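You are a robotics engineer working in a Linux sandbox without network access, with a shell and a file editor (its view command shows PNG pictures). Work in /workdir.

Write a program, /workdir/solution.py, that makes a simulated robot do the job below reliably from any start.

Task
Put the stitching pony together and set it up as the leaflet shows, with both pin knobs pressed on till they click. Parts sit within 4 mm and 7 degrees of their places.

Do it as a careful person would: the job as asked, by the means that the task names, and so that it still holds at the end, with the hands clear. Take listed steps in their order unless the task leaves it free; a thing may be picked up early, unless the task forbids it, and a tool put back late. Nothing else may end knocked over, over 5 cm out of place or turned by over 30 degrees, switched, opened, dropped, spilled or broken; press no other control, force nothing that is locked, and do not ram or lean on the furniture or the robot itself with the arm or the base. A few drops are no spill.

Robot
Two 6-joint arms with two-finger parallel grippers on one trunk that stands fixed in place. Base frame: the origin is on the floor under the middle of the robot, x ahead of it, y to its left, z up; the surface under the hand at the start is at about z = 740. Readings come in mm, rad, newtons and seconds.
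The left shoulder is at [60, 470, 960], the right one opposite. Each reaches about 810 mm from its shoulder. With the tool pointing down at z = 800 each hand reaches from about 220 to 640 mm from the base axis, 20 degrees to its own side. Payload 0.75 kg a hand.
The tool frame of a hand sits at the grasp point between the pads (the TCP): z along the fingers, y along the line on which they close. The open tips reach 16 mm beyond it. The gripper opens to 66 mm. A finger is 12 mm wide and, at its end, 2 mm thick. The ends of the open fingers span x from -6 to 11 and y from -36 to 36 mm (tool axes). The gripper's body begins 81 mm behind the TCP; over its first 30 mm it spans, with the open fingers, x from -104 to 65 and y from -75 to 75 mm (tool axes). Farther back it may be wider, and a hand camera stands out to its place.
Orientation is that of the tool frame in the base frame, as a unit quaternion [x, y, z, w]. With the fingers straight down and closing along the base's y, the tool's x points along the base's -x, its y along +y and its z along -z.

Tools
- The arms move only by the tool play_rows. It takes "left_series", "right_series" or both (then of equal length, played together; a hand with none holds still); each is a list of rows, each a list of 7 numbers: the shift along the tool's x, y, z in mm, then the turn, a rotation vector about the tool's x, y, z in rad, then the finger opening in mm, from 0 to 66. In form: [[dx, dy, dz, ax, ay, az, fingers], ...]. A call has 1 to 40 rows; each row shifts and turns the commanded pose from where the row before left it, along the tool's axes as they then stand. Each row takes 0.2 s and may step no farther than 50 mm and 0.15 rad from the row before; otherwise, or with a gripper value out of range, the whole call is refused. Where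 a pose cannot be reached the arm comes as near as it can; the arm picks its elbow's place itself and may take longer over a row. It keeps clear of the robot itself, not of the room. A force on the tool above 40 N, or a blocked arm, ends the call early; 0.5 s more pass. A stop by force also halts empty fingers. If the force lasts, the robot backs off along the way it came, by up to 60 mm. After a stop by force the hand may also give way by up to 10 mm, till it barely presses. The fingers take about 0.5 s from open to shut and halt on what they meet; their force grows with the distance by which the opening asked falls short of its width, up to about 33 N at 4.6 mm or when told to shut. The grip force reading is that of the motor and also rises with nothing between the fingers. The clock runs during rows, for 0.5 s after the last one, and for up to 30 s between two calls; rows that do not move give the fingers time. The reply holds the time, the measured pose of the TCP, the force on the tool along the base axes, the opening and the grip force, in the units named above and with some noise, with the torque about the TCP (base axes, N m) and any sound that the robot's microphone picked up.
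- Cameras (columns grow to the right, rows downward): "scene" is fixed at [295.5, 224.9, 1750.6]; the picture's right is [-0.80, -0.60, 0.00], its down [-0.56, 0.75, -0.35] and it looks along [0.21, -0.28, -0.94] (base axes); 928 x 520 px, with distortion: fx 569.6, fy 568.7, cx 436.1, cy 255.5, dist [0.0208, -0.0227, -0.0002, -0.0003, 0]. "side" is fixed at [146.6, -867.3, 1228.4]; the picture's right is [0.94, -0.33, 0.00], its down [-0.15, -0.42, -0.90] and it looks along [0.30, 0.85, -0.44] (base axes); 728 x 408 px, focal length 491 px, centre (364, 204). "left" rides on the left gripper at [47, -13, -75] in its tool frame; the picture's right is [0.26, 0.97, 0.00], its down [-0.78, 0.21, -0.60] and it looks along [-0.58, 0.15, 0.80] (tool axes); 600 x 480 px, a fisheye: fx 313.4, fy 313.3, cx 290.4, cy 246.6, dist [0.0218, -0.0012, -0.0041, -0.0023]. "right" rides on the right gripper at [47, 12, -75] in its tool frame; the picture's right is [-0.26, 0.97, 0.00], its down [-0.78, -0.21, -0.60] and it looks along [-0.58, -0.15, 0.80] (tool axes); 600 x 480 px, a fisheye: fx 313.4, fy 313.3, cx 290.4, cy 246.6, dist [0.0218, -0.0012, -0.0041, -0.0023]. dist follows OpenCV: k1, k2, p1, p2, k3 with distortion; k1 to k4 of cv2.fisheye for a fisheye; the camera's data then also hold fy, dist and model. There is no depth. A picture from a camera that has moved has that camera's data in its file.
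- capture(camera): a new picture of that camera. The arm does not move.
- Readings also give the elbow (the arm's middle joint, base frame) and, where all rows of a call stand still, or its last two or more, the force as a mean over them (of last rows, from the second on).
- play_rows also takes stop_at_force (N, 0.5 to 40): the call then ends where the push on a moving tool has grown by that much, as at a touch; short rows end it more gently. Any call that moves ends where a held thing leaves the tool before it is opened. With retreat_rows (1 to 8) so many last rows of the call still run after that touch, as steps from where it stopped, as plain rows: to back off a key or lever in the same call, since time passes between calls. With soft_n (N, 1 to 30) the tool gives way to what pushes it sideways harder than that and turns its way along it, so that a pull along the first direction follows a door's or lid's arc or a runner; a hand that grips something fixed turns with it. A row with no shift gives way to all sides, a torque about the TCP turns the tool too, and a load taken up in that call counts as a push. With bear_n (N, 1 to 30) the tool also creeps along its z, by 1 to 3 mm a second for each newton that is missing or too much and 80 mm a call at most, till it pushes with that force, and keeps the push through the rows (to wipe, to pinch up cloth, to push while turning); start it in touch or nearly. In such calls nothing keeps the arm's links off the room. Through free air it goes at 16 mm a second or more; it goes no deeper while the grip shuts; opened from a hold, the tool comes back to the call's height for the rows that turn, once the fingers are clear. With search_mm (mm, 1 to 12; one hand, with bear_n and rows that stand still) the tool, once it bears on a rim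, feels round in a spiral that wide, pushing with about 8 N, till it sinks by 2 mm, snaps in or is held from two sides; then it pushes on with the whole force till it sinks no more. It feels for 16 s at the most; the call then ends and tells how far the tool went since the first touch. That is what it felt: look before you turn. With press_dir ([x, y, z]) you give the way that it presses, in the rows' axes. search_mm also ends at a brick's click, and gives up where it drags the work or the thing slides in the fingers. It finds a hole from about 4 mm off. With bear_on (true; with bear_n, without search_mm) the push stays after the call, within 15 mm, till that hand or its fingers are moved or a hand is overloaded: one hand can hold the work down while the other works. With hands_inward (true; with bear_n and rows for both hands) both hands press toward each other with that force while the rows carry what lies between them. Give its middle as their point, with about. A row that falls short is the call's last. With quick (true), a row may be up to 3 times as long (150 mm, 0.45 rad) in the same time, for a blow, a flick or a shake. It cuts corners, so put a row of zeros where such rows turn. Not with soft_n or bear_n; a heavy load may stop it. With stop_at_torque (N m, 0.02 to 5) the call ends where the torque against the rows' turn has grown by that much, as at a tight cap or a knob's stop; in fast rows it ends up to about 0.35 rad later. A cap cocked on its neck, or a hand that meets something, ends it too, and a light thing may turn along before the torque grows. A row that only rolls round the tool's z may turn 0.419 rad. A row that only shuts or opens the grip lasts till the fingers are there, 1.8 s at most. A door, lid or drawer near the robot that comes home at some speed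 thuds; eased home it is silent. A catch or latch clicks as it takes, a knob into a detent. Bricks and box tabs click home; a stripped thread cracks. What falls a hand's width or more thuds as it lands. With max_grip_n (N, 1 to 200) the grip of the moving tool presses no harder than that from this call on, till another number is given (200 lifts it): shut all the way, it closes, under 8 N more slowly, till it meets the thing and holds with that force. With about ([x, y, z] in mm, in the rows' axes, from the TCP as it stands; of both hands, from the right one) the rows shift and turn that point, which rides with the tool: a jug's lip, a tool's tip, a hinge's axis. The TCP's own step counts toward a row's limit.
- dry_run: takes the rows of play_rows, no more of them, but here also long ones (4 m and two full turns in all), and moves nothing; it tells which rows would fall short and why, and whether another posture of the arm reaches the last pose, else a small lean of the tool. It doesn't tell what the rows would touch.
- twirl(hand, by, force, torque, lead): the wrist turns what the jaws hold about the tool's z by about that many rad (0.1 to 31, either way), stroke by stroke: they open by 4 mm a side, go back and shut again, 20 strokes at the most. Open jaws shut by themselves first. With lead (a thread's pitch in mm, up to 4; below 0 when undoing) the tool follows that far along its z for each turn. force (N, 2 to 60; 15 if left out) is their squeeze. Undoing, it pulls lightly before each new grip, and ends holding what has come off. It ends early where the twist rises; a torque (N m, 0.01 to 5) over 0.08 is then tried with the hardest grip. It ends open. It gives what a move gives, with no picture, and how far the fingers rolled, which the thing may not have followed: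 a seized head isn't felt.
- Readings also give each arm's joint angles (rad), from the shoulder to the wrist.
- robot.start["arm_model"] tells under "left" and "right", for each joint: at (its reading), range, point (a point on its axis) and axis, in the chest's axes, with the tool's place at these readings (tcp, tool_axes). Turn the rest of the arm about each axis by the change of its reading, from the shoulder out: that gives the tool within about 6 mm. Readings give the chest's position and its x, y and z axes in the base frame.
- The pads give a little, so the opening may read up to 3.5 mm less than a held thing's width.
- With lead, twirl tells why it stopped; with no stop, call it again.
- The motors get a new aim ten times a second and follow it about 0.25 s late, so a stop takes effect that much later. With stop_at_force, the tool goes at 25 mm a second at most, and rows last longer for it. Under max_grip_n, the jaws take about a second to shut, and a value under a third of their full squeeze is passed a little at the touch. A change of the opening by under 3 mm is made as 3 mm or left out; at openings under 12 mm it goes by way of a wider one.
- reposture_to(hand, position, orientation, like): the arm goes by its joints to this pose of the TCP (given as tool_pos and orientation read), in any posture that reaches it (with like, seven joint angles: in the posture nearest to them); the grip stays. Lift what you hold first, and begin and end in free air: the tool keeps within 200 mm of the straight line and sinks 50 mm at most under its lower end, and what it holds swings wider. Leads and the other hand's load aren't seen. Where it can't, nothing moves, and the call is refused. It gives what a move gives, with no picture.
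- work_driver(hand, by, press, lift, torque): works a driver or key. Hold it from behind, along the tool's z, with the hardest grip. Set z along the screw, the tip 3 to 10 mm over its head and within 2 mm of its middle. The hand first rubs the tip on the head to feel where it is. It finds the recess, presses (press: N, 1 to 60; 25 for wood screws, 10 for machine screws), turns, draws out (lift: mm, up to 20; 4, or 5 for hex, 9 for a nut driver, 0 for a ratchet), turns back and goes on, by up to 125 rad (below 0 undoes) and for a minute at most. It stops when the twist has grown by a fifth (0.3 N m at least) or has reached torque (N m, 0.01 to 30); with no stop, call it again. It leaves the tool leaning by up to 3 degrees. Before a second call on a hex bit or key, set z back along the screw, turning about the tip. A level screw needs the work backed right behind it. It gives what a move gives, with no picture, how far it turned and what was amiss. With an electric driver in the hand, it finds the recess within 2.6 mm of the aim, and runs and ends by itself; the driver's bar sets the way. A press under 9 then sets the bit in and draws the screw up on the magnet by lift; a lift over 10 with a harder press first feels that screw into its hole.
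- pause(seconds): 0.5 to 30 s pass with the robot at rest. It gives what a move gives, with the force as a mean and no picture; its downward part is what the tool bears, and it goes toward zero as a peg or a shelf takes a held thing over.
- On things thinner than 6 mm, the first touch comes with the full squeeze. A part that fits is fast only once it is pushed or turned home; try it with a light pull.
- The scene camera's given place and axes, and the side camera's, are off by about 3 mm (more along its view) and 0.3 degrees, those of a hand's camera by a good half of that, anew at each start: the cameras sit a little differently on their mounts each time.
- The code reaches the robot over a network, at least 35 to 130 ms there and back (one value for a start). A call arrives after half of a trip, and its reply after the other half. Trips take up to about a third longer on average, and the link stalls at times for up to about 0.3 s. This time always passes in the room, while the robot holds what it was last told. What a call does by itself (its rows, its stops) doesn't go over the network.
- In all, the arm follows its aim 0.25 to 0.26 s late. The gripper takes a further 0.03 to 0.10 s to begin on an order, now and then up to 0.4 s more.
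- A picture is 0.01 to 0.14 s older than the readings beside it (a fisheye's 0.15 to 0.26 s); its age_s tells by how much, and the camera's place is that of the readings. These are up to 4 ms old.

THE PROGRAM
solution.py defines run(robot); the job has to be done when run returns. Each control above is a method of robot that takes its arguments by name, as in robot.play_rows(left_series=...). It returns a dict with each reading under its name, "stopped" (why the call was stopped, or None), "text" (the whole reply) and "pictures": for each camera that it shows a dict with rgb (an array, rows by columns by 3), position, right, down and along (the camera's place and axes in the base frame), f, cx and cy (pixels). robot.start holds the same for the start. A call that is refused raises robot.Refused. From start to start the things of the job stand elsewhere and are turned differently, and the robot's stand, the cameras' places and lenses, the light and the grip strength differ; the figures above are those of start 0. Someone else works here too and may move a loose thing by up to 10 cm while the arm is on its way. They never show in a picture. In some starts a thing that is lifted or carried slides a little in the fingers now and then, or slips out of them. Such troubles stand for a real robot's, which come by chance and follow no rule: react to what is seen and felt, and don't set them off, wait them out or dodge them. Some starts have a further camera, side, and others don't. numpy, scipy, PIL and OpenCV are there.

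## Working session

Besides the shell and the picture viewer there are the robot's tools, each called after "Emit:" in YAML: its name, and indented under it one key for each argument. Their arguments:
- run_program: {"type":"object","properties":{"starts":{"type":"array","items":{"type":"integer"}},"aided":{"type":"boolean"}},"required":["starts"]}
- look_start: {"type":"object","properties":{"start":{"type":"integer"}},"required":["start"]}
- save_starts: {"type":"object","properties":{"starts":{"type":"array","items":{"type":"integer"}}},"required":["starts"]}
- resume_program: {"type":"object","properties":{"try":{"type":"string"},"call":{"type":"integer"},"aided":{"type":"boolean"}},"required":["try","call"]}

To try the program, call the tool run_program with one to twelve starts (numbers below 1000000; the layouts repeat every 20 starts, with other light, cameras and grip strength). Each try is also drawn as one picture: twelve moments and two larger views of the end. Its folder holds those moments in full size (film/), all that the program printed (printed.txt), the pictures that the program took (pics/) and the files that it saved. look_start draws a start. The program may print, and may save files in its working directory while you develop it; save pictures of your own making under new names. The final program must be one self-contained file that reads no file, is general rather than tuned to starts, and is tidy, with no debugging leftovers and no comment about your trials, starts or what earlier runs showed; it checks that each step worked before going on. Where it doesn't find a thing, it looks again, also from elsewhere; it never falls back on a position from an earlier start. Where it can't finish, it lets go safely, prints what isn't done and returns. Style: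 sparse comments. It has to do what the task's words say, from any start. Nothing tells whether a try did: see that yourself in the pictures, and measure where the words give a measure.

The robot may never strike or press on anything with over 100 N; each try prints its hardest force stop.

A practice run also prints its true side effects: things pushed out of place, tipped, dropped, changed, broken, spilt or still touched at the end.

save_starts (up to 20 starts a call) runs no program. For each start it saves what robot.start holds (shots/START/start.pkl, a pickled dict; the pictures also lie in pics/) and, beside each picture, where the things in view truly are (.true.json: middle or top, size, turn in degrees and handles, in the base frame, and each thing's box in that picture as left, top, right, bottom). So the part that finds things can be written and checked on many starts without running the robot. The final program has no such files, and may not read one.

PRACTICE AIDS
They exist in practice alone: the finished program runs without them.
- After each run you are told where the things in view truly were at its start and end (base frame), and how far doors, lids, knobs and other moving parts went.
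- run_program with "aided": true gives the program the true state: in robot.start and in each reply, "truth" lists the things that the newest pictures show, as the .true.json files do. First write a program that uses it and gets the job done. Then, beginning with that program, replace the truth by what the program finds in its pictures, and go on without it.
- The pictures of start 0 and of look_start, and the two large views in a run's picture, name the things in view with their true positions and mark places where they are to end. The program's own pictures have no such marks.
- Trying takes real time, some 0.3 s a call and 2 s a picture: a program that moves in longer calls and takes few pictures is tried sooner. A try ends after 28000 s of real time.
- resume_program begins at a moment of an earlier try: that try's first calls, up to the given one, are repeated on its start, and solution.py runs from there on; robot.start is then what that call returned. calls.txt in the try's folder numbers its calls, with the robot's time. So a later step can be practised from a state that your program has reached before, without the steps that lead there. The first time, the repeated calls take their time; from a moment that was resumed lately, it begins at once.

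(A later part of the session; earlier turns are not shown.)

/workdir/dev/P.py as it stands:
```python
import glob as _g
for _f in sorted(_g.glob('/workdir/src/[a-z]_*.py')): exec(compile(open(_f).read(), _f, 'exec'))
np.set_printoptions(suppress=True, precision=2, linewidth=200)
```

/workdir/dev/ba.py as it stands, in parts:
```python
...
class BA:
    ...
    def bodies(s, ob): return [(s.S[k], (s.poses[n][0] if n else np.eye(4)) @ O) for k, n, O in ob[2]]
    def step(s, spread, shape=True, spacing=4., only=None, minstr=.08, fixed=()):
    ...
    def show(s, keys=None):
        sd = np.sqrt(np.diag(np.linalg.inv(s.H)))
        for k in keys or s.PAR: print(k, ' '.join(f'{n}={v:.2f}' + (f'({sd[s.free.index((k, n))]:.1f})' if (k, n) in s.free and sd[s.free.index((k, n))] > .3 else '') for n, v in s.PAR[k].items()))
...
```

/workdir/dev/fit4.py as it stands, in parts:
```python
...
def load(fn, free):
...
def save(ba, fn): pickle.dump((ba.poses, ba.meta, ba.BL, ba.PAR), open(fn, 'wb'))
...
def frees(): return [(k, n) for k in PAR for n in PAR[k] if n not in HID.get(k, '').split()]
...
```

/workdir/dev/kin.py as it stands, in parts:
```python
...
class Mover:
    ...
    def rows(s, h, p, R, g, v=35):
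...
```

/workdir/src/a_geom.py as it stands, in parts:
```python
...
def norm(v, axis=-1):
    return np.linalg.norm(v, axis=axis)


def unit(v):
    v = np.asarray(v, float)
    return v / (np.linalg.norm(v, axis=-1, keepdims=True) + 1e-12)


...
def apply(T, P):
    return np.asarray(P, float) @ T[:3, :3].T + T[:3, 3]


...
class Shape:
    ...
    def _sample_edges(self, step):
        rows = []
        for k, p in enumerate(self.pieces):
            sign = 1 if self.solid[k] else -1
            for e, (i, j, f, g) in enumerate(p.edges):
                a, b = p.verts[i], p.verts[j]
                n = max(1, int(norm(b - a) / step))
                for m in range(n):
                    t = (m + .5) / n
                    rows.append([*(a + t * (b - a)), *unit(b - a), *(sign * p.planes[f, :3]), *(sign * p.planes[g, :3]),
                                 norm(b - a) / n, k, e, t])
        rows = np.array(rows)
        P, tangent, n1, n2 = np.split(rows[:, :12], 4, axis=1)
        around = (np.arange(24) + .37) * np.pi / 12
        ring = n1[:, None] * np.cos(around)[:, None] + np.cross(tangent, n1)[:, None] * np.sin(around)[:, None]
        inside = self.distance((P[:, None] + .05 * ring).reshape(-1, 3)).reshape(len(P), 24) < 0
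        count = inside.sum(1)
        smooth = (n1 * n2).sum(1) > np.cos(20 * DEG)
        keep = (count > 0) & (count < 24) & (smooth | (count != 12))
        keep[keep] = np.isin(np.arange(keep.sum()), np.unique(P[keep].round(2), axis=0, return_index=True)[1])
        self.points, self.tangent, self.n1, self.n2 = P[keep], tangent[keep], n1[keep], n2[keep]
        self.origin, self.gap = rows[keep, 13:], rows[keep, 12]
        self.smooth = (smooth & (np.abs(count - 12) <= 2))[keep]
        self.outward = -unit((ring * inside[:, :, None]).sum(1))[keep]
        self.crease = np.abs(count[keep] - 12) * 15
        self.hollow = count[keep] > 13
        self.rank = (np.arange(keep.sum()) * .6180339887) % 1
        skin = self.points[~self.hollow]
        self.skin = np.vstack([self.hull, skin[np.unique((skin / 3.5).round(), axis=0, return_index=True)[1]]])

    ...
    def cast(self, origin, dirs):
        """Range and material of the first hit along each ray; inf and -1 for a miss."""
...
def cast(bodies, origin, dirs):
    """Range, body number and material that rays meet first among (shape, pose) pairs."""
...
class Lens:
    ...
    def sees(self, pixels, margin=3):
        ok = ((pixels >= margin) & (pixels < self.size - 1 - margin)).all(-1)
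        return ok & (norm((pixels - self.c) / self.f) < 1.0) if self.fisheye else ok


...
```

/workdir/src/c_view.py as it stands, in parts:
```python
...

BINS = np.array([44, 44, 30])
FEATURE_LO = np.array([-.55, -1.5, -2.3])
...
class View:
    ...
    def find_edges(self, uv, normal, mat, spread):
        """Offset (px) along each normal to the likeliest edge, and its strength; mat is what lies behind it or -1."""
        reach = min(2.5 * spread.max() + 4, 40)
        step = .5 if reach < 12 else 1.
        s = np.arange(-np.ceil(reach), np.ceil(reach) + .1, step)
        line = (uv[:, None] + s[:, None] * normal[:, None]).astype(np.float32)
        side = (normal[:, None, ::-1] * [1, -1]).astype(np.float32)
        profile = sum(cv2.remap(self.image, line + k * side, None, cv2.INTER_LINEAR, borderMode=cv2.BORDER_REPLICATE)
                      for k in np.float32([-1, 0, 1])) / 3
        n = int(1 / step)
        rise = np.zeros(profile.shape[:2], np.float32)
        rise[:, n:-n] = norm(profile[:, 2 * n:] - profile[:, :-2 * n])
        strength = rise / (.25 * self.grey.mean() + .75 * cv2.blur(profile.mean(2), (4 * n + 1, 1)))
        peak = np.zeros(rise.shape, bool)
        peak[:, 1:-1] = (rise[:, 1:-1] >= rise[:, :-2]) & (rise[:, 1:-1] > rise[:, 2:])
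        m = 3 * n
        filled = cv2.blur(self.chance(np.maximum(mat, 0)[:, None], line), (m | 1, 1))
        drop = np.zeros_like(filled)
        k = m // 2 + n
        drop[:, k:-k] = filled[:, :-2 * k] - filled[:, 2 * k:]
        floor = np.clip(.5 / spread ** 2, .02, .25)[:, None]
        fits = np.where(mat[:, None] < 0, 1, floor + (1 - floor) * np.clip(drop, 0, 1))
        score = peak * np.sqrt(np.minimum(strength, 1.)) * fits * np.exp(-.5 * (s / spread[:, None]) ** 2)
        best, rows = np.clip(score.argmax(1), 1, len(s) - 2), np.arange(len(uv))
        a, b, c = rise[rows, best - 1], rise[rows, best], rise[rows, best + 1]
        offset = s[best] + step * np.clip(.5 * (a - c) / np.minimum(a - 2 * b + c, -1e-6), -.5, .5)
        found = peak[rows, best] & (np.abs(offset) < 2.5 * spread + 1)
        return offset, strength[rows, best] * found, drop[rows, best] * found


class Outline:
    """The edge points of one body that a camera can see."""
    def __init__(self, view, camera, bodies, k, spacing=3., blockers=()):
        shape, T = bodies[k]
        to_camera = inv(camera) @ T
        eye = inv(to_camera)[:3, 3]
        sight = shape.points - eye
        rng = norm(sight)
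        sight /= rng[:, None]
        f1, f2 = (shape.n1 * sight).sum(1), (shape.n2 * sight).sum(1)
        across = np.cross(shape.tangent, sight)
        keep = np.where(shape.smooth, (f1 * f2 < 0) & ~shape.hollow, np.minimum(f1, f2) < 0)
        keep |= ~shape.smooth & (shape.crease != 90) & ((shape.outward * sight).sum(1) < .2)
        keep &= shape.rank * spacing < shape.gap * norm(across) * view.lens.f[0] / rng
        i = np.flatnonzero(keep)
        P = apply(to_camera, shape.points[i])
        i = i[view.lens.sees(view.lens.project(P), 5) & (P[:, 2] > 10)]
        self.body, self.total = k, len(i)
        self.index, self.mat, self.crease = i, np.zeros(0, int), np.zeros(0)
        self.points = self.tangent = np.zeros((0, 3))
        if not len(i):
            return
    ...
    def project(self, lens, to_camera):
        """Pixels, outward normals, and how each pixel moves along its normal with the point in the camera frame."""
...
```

View /workdir/v/a.png

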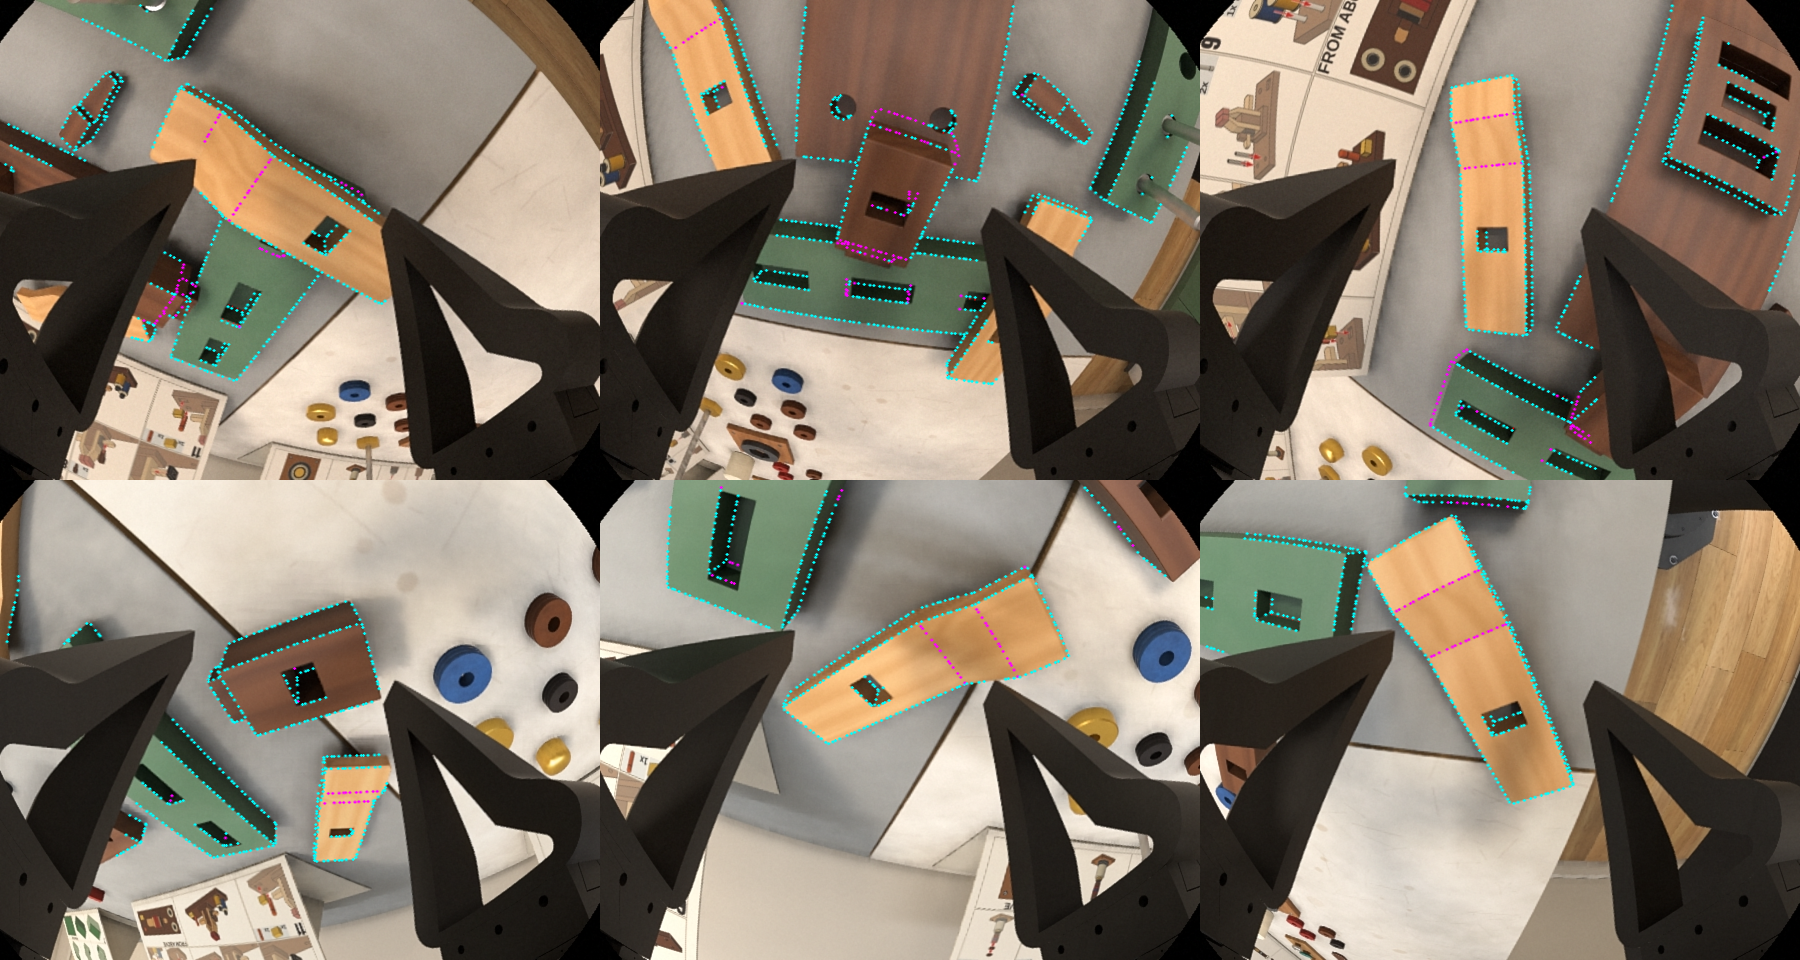

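```bash
cd /workdir/dev; python3 - <<'E'
s=open('../src/c_view.py').read()
s=s.replace("""        keep = np.where(shape.smooth, (f1 * f2 < 0) & ~shape.hollow, np.minimum(f1, f2) < 0)
        keep |= ~shape.smooth & (shape.crease != 90) & ((shape.outward * sight).sum(1) < .2)
""","""        keep = np.where(shape.smooth, (f1 * f2 < 0) & ~shape.hollow,
                        (shape.outward * sight).sum(1) < (shape.sharpness + .1) * norm(across))
""")
s=s.replace("""        a, b, c = rise[rows, best - 1], rise[rows, best], rise[rows, best + 1]
        offset = s[best] + step * np.clip(.5 * (a - c) / np.minimum(a - 2 * b + c, -1e-6), -.5, .5)
""","""        near = np.clip(best[:, None] + np.arange(-2 * n, 2 * n + 1), 0, len(s) - 1)
        light = np.diff(profile[rows[:, None], near] ** GAMMA, axis=1)
        change = np.maximum((light * light[:, 2 * n - 1:2 * n + 1].sum(1)[:, None]).sum(2), 0) ** 2 + 1e-9
        offset = s[best] + step * (change @ (np.arange(-2 * n, 2 * n) + .5)) / change.sum(1)
""")
s=s.replace("BINS = np","GAMMA = 1.\nBINS = np",1)
open('../src/c_view.py','w').write(s)
s=open('../src/a_geom.py').read()
s=s.replace("        self.hollow = count[keep] > 13\n","        self.sharpness = np.cos(count[keep] * np.pi / 24)\n        self.hollow = count[keep] > 13\n")
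open('../src/a_geom.py','w').write(s)
E
cat > fit5.py <<'E'
from fit4 import *
import P
ba = load('st4.pkl', frees()); ba.mute = ('pin',)
n = [n for k, n, _ in ba.BL[0] if k == 'rack'][0]; ba.add(n, ba.poses[n][0], [9, 9, .1, .001, .001, .2])
ba.BL[0][:] = [b for b in ba.BL[0] if b[0] != 'spacer']
for n, p in ba.poses.items():
    if '.' in n and p[2][2] < 1 and not n.endswith('.0'): p[2][2] = 3
    if 'c' in n: p[1] = p[0].copy(); p[2] = np.array([5]*3 + [.02]*3)
for gm in (1., 2.2):
    P.GAMMA = gm
    for sp in (2.5, 2, 1.5, 1.5): r = ba.step(sp, 1, 5.)
    print(gm, r); ba.show(); print([(k, round(ba.poses[n][0][2, 3] - 740, 1)) for k, n, _ in ba.BL[2] + ba.BL[12] if ba.poses[n][0][2, 2] > .99])
save(ba, 'st5.pkl')
E
time python3 fit5.py | sed 's/np.float64//g'
```

```text
1.0 [102597  97468  87271]
base L=320.12 W=109.94 H=21.78 px=91.33 py=71.26 top=39.42 jx=24.07 jw=16.85 jl=44.88 jz=12.00 sw=15.11 sl=30.91 sz=24.00 hx=-128.16 hy=28.02 hr=7.20 hz=8.00 nx=126.11 ny=27.04 nr=9.33 nz=6.00 wx=126.16 wy=-26.02 wl=35.25 ww=23.36 wz=15.33
spacer X=30.42 Y=43.66 H=81.63 th=12.14 tx=12.95 ty=29.78 hz=47.92 hy=21.57 hh=15.73
jaw t=15.66 Y=43.90 z1=110.73(0.3) z1i=111.69(0.3) z2=142.46(0.3) z2i=140.70(0.3) H=166.85 xo=8.91 xi=19.55 hz=63.33 hy=21.41 hh=15.61
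cover X=17.92 Y=50.11 H=21.75
bar L=175.13 hl=56.16 hw=33.66 H=13.09 sw=19.97 sh=13.53 s0=23.95 s1=42.51 sy=8.64 cl=7.01 cw=14.03 ch=7.70 r=11.98
washer X=11.51 Y=39.24 H=32.91 hy=22.41 hh=16.60 hz=16.19
wedge X=16.35 Y=19.23 H=54.91 bz=29.85 by=7.43 b0=-8.67 b1=8.73 t0=-4.52 t1=4.50
pin R=7.00 fh=16.00 r=4.50 H=77.00 c=1.30
reel R=19.07 f=3.07 r=17.58 H=48.63 hr=5.23
knob R=10.32 H=14.85 cz=3.73 cr=1.80
needle R=8.66 H=60.04 c=0.05
wax X=33.30 Y=21.36 H=22.43
rack L=229.93 W=71.72 H=23.36 s=76.23 s0=-0.01 sl=45.85 sw=17.79 s2=-78.01 tl=31.75 tw=17.91 z=7.00
tray L=190.07 W=52.01 H=23.57 p0=-71.86 p1=-26.12 pr=7.76 n=22.00 nr=9.66 w=72.05 wl=14.77 ww=9.21 z=7.00
[('base', (0.3)), ('cover', (-1.0)), ('cover', (-1.0)), ('bar', (5.5)), ('washer', (-0.8)), ('wedge', (-0.8)), ('pin', (6.5)), ('gold', (-1.0)), ('pin', (6.5)), ('blue', (-1.1)), ('needle', (-0.7)), ('wax', (-0.7)), ('knob', (-0.2)), ('tray', (-1.2)), ('rack', (-1.4)), ('knob', (-0.2)), ('base', (0.4)), ('cover', (-1.1)), ('cover', (-1.0)), ('bar', (5.5)), ('washer', (-0.9)), ('wedge', (-0.8)), ('pin', (6.5)), ('gold', (-1.0)), ('pin', (6.5)), ('blue', (-1.3)), ('needle', (-1.0)), ('wax', (-1.0)), ('knob', (-0.1)), ('tray', (-1.3)), ('jaw', (-1.2)), ('jaw', (-1.4)), ('rack', (-1.4)), ('knob', (-0.4))]
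2.2 [102803  97814  87357]
base L=319.95 W=110.05 H=22.56 px=91.26 py=71.63 top=40.28 jx=24.04 jw=17.47 jl=45.46 jz=12.00 sw=15.60 sl=31.43 sz=24.00 hx=-128.08 hy=28.04 hr=7.51 hz=8.00 nx=126.05 ny=27.00 nr=9.63 nz=6.00 wx=126.08 wy=-26.04 wl=35.72 ww=23.71 wz=15.19
spacer X=31.08 Y=43.73 H=81.74 th=12.17 tx=13.42 ty=29.68 hz=47.89 hy=22.04 hh=16.21
jaw t=16.03 Y=43.68 z1=110.49(0.3) z1i=111.75(0.3) z2=142.03(0.3) z2i=140.55(0.3) H=166.68 xo=9.03 xi=19.65 hz=63.33 hy=21.86 hh=16.06
cover X=18.09 Y=50.49 H=22.59
bar L=174.78 hl=56.10 hw=33.40 H=13.81 sw=19.69 sh=14.20 s0=23.63 s1=43.18 sy=9.12 cl=6.57 cw=13.72 ch=8.51 r=11.75
washer X=11.81 Y=39.63 H=33.59 hy=22.41 hh=16.24 hz=16.79
wedge X=16.45 Y=19.65 H=55.25 bz=29.97 by=8.00 b0=-8.76 b1=8.80 t0=-4.61 t1=4.65
pin R=7.00 fh=16.00 r=4.50 H=77.00 c=1.30
reel R=18.96 f=3.10 r=17.84 H=48.84 hr=5.51
knob R=10.59 H=15.50 cz=4.34 cr=2.06
needle R=8.83 H=60.37 c=0.18
wax X=33.16 Y=21.21 H=22.96
rack L=230.07 W=71.54 H=24.05 s=77.89 s0=-0.11 sl=46.38 sw=18.32 s2=-78.10 tl=32.36 tw=18.38 z=7.00
tray L=189.93 W=51.92 H=24.36 p0=-71.94 p1=-26.12 pr=7.86 n=22.01 nr=9.94 w=72.00 wl=15.35 ww=9.79 z=7.00
[('base', (0.2)), ('cover', (-1.2)), ('cover', (-1.1)), ('bar', (5.7)), ('washer', (-0.7)), ('wedge', (-0.5)), ('pin', (6.5)), ('gold', (-0.8)), ('pin', (6.5)), ('blue', (-0.9)), ('needle', (-0.6)), ('wax', (-0.8)), ('knob', (0.1)), ('tray', (-1.4)), ('rack', (-1.4)), ('knob', (0.0)), ('base', (0.3)), ('cover', (-1.2)), ('cover', (-0.9)), ('bar', (5.6)), ('washer', (-1.0)), ('wedge', (-0.7)), ('pin', (6.5)), ('gold', (-1.0)), ('pin', (6.5)), ('blue', (-0.9)), ('needle', (-0.8)), ('wax', (-1.0)), ('knob', (-0.0)), ('tray', (-1.5)), ('jaw', (-0.5)), ('jaw', (-0.8)), ('rack', (-1.3)), ('knob', (-0.3))]
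real	1m20.766s
user	1m16.557s
sys	0m2.570s
```

```bash
cd /workdir/dev; sed -i 's/^GAMMA = 1\.$/GAMMA = 2./' ../src/c_view.py; cat > zoom.py <<'E'
from fit4 import *
def zoom(v, C, c, size, px=300, gamma=.7, bodies=(), up=EZ):
    z = unit(c - C[:3, 3]); x = unit(np.cross(z, up)); y = np.cross(z, x); r = norm(c - C[:3, 3]); g = (np.arange(px) - px/2 + .5)/px*size
    P = c + g[None, :, None]*x + g[:, None, None]*y; uv = v.lens.project(apply(inv(C), P)).astype(np.float32)
    im = cv2.remap((255*(v.rgb[:, :, ::-1]/255.)**gamma).astype(np.uint8), uv, None, cv2.INTER_CUBIC)
    for b in range(len(bodies)):
        o = Outline(v, C, bodies, b, 2.); D = apply(bodies[b][1], o.points) - C[:3, 3]
        for p in np.c_[D @ x, D @ y]/(D @ z)[:, None]*r/size*px + px/2 - .5: cv2.circle(im, tuple((p*16).astype(int)), 10, (255, 255, 0), -1, cv2.LINE_AA, 4)
    return im
def best(ba, kind, at, n, minang=25):
    c = []
    for q, ob in enumerate(ba.obs):
        C = ba.poses[ob[1]][0]; B = ba.bodies(ob)
        for b, (k, nm, _) in enumerate(ob[2]):
            if k != kind: continue
            p = apply(B[b][1], at); P = apply(inv(C), p)
            if not ob[0].lens.sees(ob[0].lens.project(P[None]), 35)[0]: continue
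            if ob[3] and (cast(ob[3], np.zeros(3), unit(P + np.vstack([np.eye(3), -np.eye(3)])*12))[1] >= 0).any(): continue
            if cast(B, C[:3, 3], unit(p - C[:3, 3])[None])[1][0] not in (b, -1): continue
            c.append((norm(P), q, p, unit(apply(inv(B[b][1]), C[:3, 3]) - at), B[b]))
    out = []
    for e in sorted(c, key=lambda e: e[0]):
        if all(e[3] @ o[3] < np.cos(minang*DEG) for o in out) and len(out) < n: out.append(e)
    return out
def sheet(ba, items, n=6, px=300, over=False):
    rows = []
    for kind, at, size in items:
        ims = [zoom(ba.obs[q][0], ba.poses[ba.obs[q][1]][0], p, size, px, bodies=[b] if over else ()) for _, q, p, _, b in best(ba, kind, np.array(at, float), n)]
        rows.append(np.hstack(ims + [np.zeros((px, px, 3), np.uint8)]*(n - len(ims))))
    return np.vstack(rows)
if __name__ == '__main__':
    ba = load('st5.pkl', [])
    cv2.imwrite('../v/a.png', sheet(ba, [('knob', (0, 0, 9), 40), ('needle', (0, 0, 31), 75), ('wax', (0, 0, 12), 55), ('wedge', (0, 0, 28), 70), ('pin', (0, 0, 55), 70)]))
    cv2.imwrite('../v/b.png', sheet(ba, [('bar', (-65, 0, 0), 65), ('spacer', (0, 0, 12), 65), ('jaw', (0, 0, 10), 65), ('jaw', (14, 0, 155), 65), ('base', (0, 0, 40), 95)]))
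E
python3 zoom.py
```

```text
(no output)
```

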